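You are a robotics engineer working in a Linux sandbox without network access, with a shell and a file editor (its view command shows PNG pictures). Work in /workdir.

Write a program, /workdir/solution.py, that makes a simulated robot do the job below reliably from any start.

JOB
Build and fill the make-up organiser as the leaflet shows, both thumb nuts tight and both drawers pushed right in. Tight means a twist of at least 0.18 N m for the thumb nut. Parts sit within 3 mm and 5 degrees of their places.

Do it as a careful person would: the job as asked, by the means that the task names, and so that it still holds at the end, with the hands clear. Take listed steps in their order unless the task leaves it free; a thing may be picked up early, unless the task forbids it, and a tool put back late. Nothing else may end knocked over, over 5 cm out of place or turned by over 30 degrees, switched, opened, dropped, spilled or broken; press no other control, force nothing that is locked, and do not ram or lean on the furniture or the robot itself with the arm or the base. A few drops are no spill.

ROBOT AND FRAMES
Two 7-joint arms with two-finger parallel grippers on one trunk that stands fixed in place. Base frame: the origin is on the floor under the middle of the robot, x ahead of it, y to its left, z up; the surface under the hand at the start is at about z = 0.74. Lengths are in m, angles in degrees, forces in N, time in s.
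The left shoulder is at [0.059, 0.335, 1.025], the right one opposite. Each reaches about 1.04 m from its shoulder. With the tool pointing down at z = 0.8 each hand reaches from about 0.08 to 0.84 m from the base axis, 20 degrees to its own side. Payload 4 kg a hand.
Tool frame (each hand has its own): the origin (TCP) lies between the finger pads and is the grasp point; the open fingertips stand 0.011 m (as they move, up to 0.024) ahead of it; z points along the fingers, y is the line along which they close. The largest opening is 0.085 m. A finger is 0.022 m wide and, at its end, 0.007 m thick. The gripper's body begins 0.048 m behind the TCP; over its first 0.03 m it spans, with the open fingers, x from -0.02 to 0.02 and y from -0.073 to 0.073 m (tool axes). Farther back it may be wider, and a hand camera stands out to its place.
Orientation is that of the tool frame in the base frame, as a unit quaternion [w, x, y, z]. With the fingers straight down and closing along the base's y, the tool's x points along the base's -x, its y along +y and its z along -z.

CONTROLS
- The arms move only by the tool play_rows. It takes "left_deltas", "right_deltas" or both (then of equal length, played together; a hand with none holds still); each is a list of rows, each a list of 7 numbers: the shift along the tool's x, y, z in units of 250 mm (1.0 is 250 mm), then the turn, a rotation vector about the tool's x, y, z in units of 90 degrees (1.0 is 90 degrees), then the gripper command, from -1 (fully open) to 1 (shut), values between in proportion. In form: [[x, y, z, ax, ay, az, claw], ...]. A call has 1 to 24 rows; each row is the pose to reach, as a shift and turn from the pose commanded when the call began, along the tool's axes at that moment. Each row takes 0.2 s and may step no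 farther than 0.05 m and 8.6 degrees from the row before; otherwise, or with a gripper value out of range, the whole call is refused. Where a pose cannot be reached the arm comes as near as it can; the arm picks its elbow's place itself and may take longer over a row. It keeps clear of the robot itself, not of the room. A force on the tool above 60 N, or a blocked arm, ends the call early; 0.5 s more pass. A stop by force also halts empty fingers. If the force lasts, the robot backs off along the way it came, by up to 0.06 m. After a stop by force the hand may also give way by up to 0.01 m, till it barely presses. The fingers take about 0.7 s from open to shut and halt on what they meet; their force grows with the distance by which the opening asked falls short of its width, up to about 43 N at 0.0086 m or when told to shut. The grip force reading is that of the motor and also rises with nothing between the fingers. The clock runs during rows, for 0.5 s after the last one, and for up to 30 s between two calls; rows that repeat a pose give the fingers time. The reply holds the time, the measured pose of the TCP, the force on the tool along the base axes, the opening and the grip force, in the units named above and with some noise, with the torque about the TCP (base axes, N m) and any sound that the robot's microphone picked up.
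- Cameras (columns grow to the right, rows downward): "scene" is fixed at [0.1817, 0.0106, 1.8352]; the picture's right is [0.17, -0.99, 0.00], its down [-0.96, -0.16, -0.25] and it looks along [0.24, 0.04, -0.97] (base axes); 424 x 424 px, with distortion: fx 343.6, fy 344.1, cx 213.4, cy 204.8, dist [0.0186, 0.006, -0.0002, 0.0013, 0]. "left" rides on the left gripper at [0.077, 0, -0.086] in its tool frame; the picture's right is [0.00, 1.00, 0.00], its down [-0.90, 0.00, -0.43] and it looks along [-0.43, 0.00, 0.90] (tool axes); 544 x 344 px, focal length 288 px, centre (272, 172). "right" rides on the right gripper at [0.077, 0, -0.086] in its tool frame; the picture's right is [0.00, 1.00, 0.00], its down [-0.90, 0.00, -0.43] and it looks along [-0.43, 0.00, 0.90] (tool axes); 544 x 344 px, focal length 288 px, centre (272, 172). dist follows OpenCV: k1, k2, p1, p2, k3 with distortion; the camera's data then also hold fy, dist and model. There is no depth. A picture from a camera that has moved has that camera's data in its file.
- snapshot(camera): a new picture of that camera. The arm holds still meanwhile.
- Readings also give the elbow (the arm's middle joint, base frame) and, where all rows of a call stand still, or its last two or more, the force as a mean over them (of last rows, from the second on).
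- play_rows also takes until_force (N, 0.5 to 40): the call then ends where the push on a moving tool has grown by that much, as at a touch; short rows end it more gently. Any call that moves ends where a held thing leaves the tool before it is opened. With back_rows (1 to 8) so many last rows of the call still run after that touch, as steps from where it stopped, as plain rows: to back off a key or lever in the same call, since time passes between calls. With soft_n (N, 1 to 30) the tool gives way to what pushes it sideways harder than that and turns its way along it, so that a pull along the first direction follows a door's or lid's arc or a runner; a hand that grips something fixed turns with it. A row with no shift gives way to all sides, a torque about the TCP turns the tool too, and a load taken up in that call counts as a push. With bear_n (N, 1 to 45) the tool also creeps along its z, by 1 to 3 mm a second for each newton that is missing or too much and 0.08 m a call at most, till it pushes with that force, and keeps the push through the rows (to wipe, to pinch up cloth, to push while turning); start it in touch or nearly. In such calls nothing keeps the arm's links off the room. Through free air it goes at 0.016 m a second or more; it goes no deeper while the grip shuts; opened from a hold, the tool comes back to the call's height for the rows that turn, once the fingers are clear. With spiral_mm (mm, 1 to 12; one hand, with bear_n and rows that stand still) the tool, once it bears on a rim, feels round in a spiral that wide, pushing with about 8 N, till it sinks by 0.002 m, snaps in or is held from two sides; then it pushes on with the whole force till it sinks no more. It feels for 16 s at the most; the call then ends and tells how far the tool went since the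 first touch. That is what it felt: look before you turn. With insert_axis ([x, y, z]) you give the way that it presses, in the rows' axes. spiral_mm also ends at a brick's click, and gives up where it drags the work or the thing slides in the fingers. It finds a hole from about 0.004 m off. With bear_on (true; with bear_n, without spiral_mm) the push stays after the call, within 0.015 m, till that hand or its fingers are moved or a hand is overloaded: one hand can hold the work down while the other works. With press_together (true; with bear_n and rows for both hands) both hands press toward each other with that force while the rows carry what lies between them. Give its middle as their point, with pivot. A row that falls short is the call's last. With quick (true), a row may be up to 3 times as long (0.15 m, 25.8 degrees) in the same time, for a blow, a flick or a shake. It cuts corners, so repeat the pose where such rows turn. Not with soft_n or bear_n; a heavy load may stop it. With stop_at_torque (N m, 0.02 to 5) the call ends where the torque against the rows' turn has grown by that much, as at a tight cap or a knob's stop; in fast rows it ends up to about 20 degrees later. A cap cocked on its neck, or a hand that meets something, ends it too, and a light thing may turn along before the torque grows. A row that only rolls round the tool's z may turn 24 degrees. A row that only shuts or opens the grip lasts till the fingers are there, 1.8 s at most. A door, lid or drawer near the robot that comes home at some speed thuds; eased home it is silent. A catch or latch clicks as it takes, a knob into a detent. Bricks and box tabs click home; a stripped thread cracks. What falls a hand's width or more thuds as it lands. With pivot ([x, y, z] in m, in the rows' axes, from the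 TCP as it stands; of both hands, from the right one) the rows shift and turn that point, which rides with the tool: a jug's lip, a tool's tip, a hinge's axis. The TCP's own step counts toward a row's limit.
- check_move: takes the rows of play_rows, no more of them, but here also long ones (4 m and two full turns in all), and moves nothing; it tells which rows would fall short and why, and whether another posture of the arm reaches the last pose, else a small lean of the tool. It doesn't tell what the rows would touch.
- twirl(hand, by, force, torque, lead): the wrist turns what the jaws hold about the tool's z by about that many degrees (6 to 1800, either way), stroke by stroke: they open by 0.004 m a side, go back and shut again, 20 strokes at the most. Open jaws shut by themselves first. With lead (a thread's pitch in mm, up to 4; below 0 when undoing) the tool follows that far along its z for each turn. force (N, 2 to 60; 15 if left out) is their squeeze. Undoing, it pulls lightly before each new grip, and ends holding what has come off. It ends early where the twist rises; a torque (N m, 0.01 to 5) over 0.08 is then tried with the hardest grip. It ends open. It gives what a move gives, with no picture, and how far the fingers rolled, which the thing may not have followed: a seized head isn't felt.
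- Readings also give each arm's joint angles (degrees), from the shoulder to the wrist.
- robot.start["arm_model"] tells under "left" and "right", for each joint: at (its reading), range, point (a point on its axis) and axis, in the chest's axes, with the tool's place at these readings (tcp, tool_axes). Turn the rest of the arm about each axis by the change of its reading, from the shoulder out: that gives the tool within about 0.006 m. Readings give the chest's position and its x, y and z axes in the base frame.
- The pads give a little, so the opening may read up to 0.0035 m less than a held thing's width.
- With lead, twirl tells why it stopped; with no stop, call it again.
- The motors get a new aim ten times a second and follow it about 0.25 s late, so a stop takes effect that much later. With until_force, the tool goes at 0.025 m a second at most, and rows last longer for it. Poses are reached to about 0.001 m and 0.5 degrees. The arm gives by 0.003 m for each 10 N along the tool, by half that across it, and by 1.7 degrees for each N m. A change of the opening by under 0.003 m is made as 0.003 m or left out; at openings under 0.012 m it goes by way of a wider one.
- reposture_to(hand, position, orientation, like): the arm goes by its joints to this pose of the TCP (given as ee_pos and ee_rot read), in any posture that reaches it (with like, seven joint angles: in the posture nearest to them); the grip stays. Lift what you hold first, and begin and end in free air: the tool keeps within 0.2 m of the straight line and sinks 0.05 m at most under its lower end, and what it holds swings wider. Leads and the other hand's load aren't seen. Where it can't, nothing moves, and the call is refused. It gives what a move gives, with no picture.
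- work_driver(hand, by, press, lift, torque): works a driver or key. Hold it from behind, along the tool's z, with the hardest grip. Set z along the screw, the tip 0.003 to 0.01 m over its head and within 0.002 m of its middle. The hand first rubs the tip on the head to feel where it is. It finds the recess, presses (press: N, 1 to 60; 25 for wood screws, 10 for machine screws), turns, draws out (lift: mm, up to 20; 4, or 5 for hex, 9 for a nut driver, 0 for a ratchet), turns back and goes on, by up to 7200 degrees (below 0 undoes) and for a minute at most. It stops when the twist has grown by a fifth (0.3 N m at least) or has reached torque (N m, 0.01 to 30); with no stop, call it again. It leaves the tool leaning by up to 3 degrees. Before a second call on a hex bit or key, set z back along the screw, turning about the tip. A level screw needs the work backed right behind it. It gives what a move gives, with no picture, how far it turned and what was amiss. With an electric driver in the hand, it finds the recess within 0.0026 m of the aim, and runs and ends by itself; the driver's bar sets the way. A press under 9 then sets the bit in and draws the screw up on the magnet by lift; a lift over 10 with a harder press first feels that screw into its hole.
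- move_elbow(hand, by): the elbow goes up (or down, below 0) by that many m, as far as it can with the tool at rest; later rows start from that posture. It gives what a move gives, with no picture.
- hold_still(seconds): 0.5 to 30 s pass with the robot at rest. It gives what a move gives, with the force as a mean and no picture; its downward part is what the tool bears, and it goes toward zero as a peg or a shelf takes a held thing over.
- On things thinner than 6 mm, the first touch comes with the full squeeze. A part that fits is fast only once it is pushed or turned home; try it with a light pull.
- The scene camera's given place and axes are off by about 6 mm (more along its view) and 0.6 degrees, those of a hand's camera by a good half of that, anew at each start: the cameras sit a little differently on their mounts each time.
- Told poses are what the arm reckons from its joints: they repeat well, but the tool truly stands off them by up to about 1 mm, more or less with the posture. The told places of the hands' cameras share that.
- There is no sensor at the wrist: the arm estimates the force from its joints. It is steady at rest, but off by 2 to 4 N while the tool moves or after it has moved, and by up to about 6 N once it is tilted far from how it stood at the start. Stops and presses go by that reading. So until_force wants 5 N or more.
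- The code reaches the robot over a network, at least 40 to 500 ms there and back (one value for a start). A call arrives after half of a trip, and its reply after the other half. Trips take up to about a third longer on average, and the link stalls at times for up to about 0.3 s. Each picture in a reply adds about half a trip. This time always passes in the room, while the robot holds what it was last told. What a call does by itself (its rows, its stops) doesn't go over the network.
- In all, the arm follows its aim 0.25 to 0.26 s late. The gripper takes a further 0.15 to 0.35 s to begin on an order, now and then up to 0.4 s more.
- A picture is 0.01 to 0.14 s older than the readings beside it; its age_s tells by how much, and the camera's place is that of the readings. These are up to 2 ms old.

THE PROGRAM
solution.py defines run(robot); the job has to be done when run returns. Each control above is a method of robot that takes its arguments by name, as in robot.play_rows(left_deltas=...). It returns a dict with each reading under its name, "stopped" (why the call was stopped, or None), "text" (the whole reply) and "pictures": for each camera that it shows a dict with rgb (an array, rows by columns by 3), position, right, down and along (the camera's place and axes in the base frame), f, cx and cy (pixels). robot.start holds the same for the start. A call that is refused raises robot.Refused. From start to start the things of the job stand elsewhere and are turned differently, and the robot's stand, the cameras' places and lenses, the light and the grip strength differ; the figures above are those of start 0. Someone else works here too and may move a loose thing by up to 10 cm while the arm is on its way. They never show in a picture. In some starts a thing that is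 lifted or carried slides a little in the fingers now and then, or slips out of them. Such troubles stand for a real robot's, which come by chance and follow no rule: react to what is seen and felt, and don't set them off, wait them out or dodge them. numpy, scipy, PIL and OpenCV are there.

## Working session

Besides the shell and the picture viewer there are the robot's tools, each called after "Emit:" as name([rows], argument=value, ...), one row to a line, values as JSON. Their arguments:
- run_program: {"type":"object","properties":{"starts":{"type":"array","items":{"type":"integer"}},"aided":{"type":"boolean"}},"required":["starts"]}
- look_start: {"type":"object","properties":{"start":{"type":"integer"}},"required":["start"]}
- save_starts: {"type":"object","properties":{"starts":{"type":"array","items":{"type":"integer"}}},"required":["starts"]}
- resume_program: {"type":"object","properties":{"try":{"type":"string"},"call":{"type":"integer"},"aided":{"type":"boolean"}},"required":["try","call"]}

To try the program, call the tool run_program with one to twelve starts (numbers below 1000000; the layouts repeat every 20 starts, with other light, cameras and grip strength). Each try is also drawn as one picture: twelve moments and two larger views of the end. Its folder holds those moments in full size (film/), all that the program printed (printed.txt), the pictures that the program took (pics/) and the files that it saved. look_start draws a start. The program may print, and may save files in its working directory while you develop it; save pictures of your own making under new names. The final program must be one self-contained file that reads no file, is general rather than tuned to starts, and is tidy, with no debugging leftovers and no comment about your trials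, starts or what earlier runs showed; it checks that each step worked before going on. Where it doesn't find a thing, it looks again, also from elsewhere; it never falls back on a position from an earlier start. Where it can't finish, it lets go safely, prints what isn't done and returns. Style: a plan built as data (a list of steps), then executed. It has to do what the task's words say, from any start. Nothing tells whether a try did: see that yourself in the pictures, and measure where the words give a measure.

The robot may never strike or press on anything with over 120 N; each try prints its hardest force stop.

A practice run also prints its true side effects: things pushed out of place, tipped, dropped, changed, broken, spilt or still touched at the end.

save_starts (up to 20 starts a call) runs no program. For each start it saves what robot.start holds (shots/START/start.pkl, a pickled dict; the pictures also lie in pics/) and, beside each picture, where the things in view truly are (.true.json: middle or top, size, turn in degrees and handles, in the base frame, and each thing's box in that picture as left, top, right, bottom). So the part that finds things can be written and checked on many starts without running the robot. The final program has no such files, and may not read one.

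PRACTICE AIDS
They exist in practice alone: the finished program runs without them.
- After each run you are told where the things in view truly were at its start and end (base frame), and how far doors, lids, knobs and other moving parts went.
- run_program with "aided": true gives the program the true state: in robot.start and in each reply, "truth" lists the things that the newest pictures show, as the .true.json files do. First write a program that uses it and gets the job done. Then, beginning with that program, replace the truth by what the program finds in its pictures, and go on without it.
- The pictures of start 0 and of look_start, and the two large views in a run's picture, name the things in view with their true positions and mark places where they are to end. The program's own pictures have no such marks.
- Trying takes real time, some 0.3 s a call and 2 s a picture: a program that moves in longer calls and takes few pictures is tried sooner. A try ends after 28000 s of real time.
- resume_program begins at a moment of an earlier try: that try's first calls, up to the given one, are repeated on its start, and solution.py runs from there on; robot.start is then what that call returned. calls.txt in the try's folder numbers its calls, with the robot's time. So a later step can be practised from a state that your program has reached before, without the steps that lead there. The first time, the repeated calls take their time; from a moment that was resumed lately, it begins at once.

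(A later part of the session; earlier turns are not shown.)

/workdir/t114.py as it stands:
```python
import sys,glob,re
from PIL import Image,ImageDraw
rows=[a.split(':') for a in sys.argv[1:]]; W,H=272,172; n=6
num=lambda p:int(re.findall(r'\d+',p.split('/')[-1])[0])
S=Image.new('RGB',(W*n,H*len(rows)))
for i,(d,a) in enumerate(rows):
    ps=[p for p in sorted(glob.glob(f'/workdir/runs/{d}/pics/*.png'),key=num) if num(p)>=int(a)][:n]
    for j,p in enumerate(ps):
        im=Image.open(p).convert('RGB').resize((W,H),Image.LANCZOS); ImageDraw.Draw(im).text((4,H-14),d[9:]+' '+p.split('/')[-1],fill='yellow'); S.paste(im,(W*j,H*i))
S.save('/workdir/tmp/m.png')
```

View /workdir/tmp/m_ends049.png

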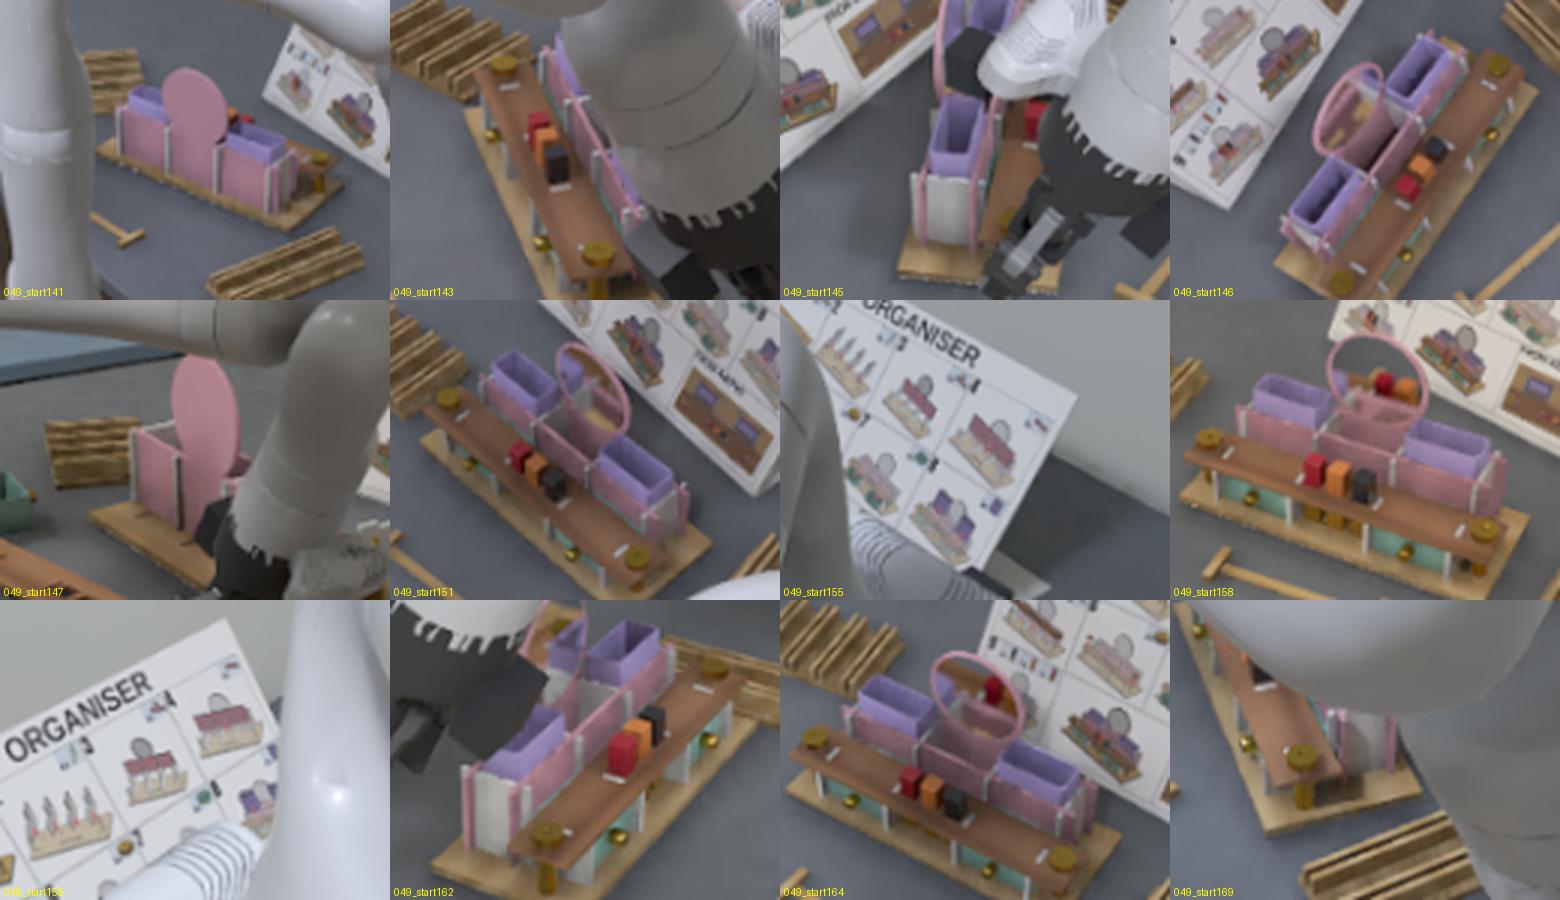

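View /workdir/tmp/m.png

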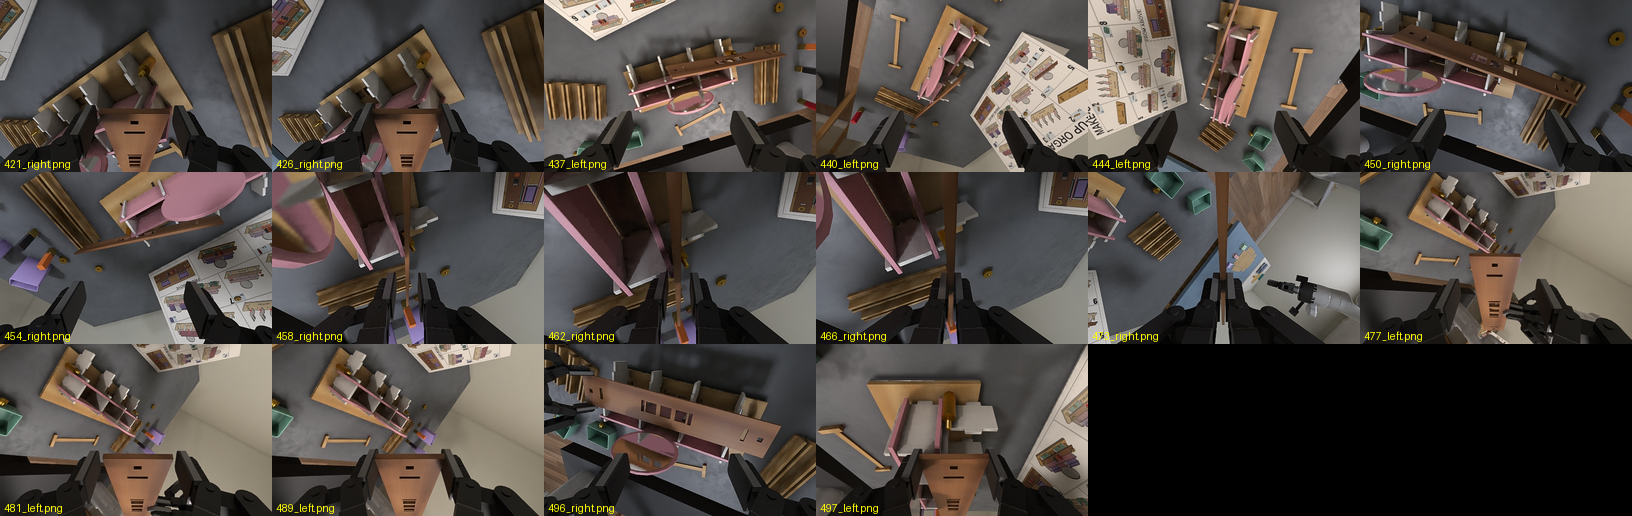

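```bash
cd /workdir && python ends2.py 049_start141 049_start143 049_start145 049_start155 049_start159 049_start169 && cp tmp/m.png tmp/m_e2.png && python t114.py 049_start146:334 049_start162:706 049_start162:744 049_start169:493 049_start147:106 && cp tmp/m.png tmp/m_tr.png; cat ends2.py | head -30; ls runs/049_start159; for s in 141 143 145 146 147 151 155 158 159 162 164 169; do echo "== $s"; tail -4 runs/049_start$s/printed.txt; done
```

```text
"""ends2.py RUN_startN...: the last pictures the program took"""
import sys,glob,re
from PIL import Image,ImageDraw
n=4; W,H=408,258
ds=sum((sorted(glob.glob(f'/workdir/runs/{r}')) for r in sys.argv[1:]),[])
S=Image.new('RGB',(W*n,H*len(ds)))
for i,d in enumerate(ds):
    ps=sorted(glob.glob(d+'/pics/*.png'),key=lambda p:int(re.findall(r'\d+',p.split('/')[-1])[0]))
    for j,p in enumerate(ps[-n:]):
        im=Image.open(p).convert('RGB').resize((W,H),Image.LANCZOS); ImageDraw.Draw(im).text((4,H-14),d.split('/')[-1]+' '+p.split('/')[-1],fill='yellow'); S.paste(im,(W*j,H*i))
S.save('/workdir/tmp/m.png')
calls.txt
film
film.png
pics
printed.txt
solution.py
== 141
== 143
== 145
== 146
== 147
Stopped: the base is nowhere to be seen. Not done: deck, thumb nut 1, thumb nut 2, drawer 1, drawer 2, cup 1, cup 2, red lipstick, orange lipstick, black lipstick
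== 151
== 155
== 158
== 159
== 162
== 164
== 169
```

View /workdir/tmp/m_e2.png

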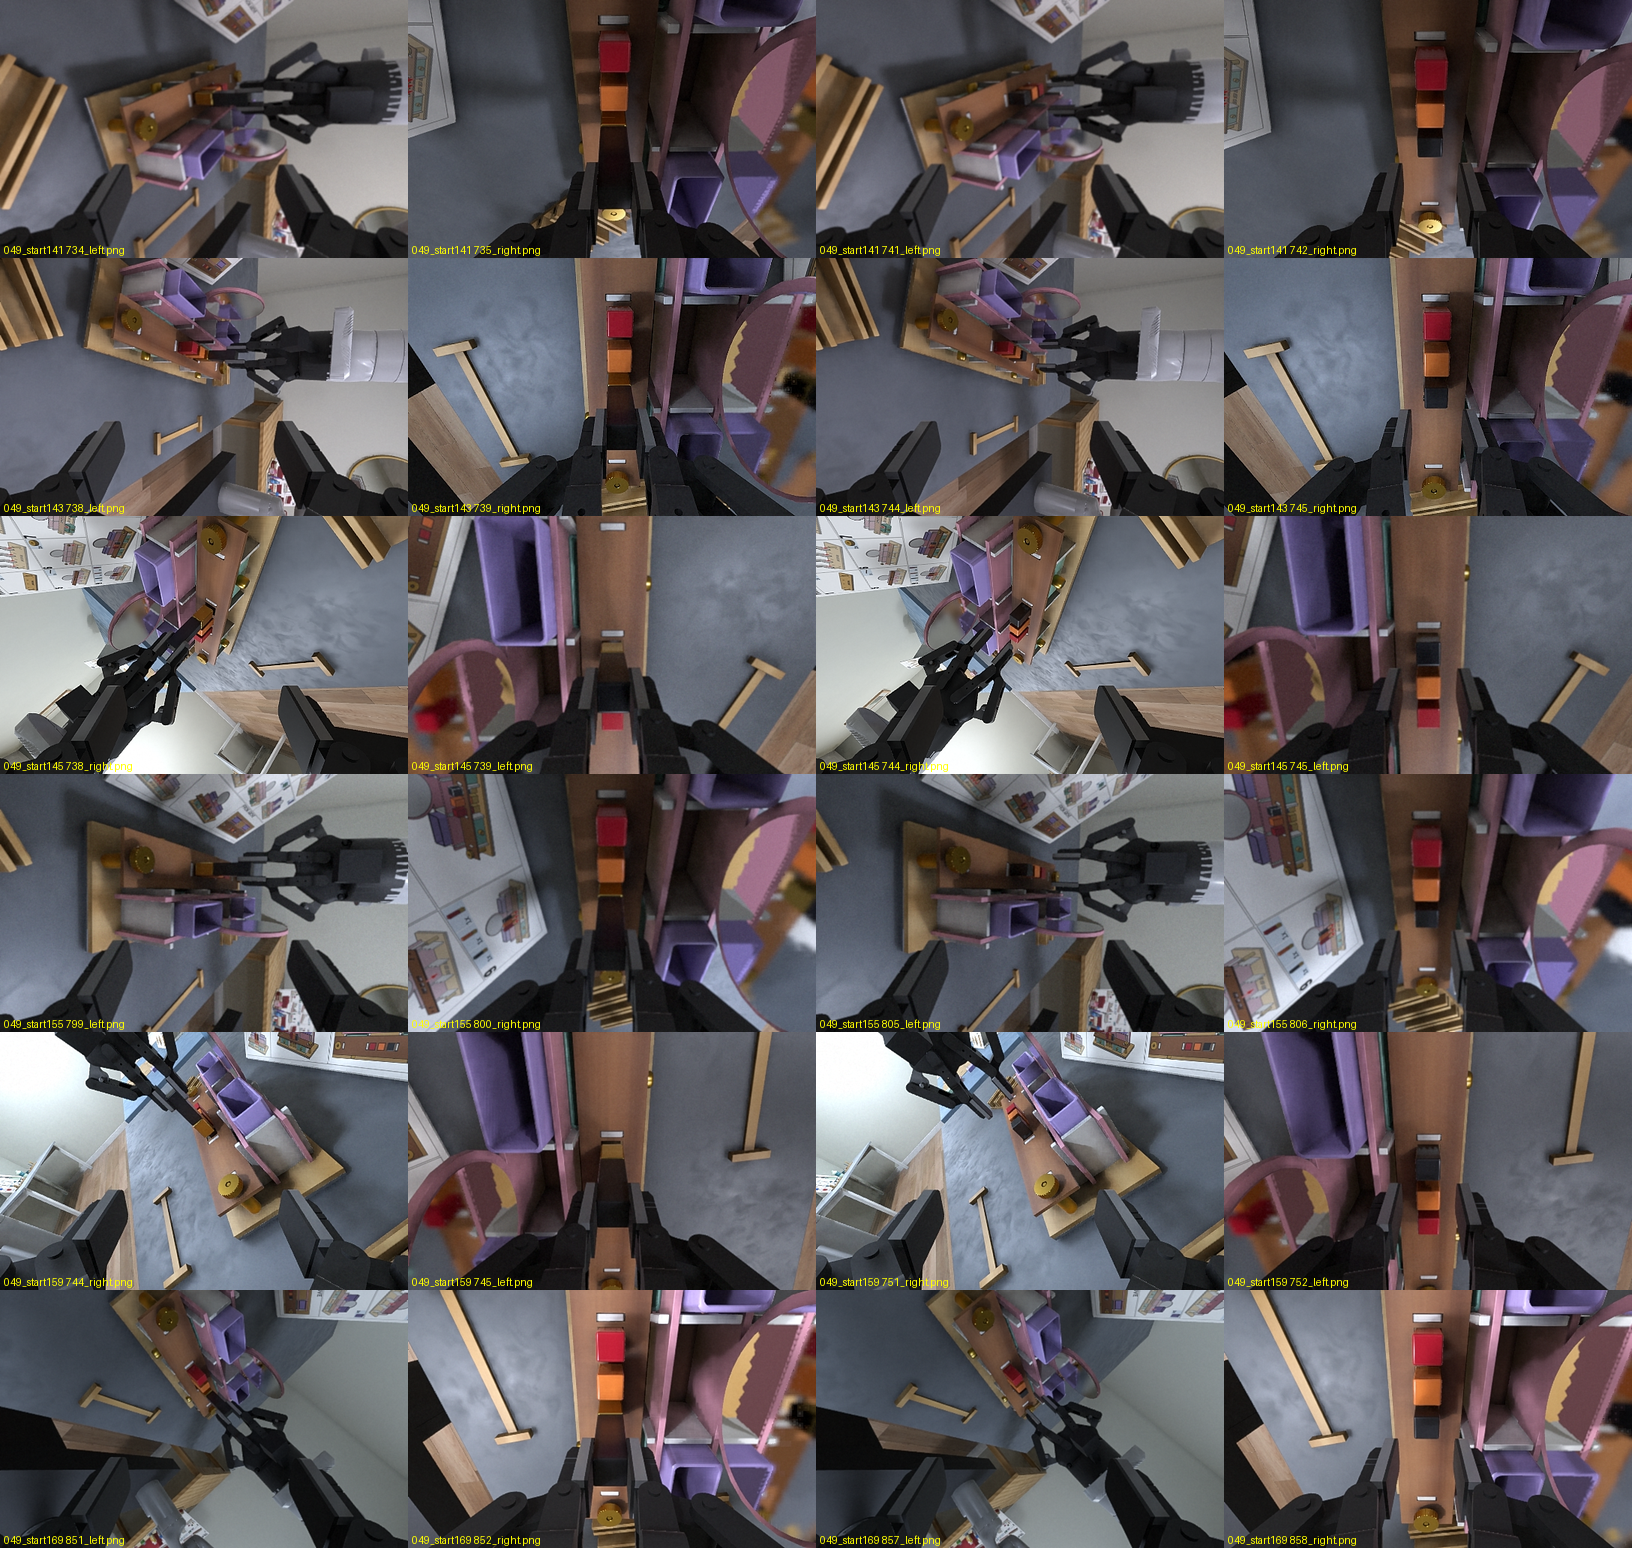

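View /workdir/tmp/m_tr.png

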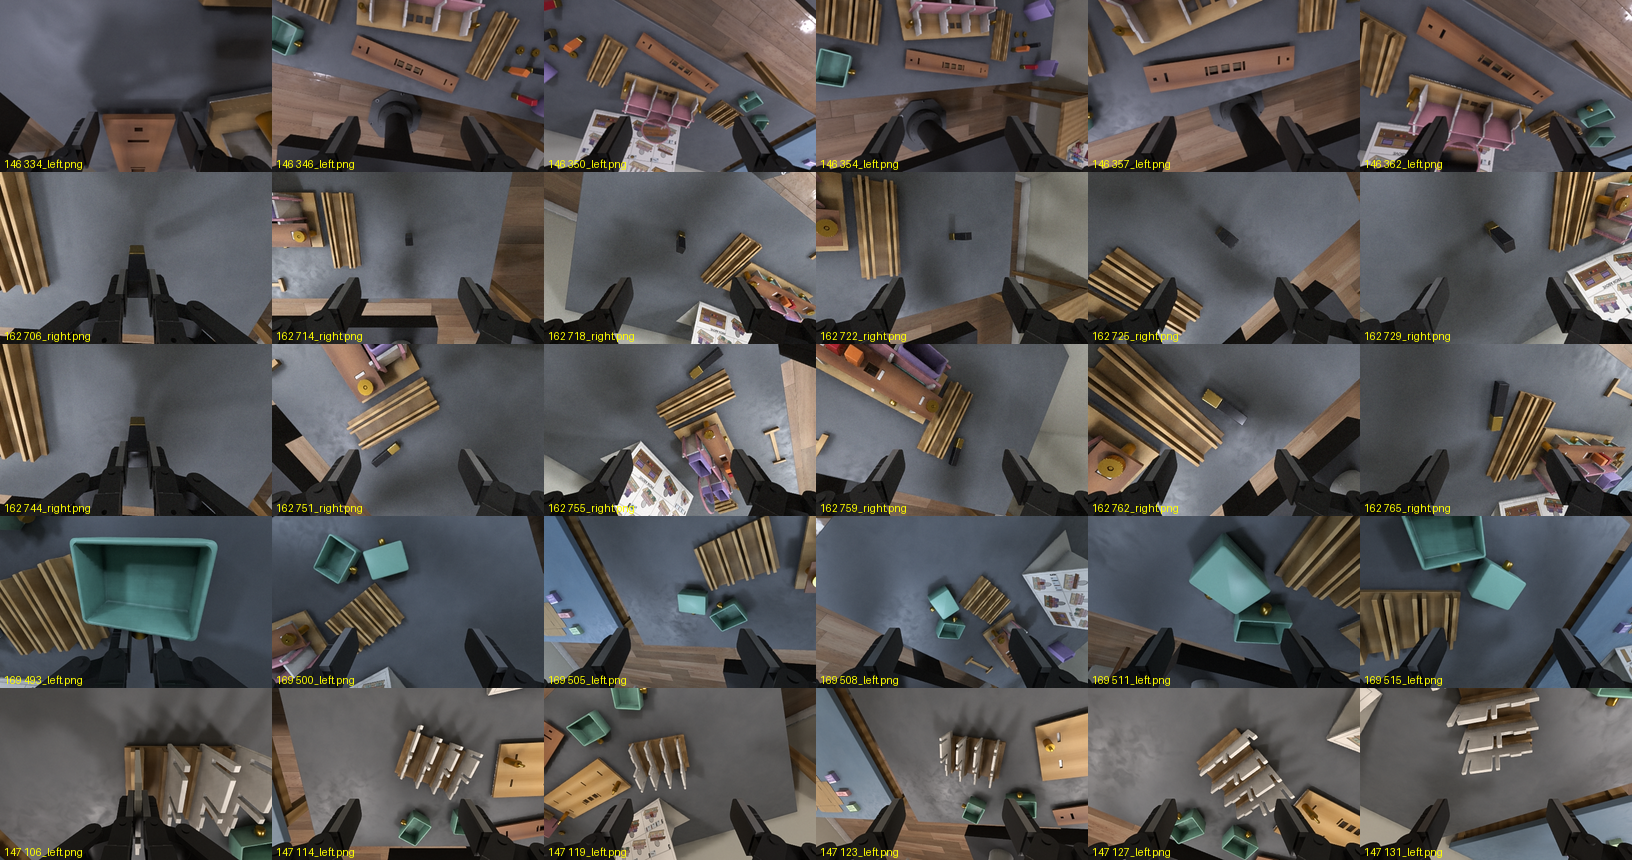

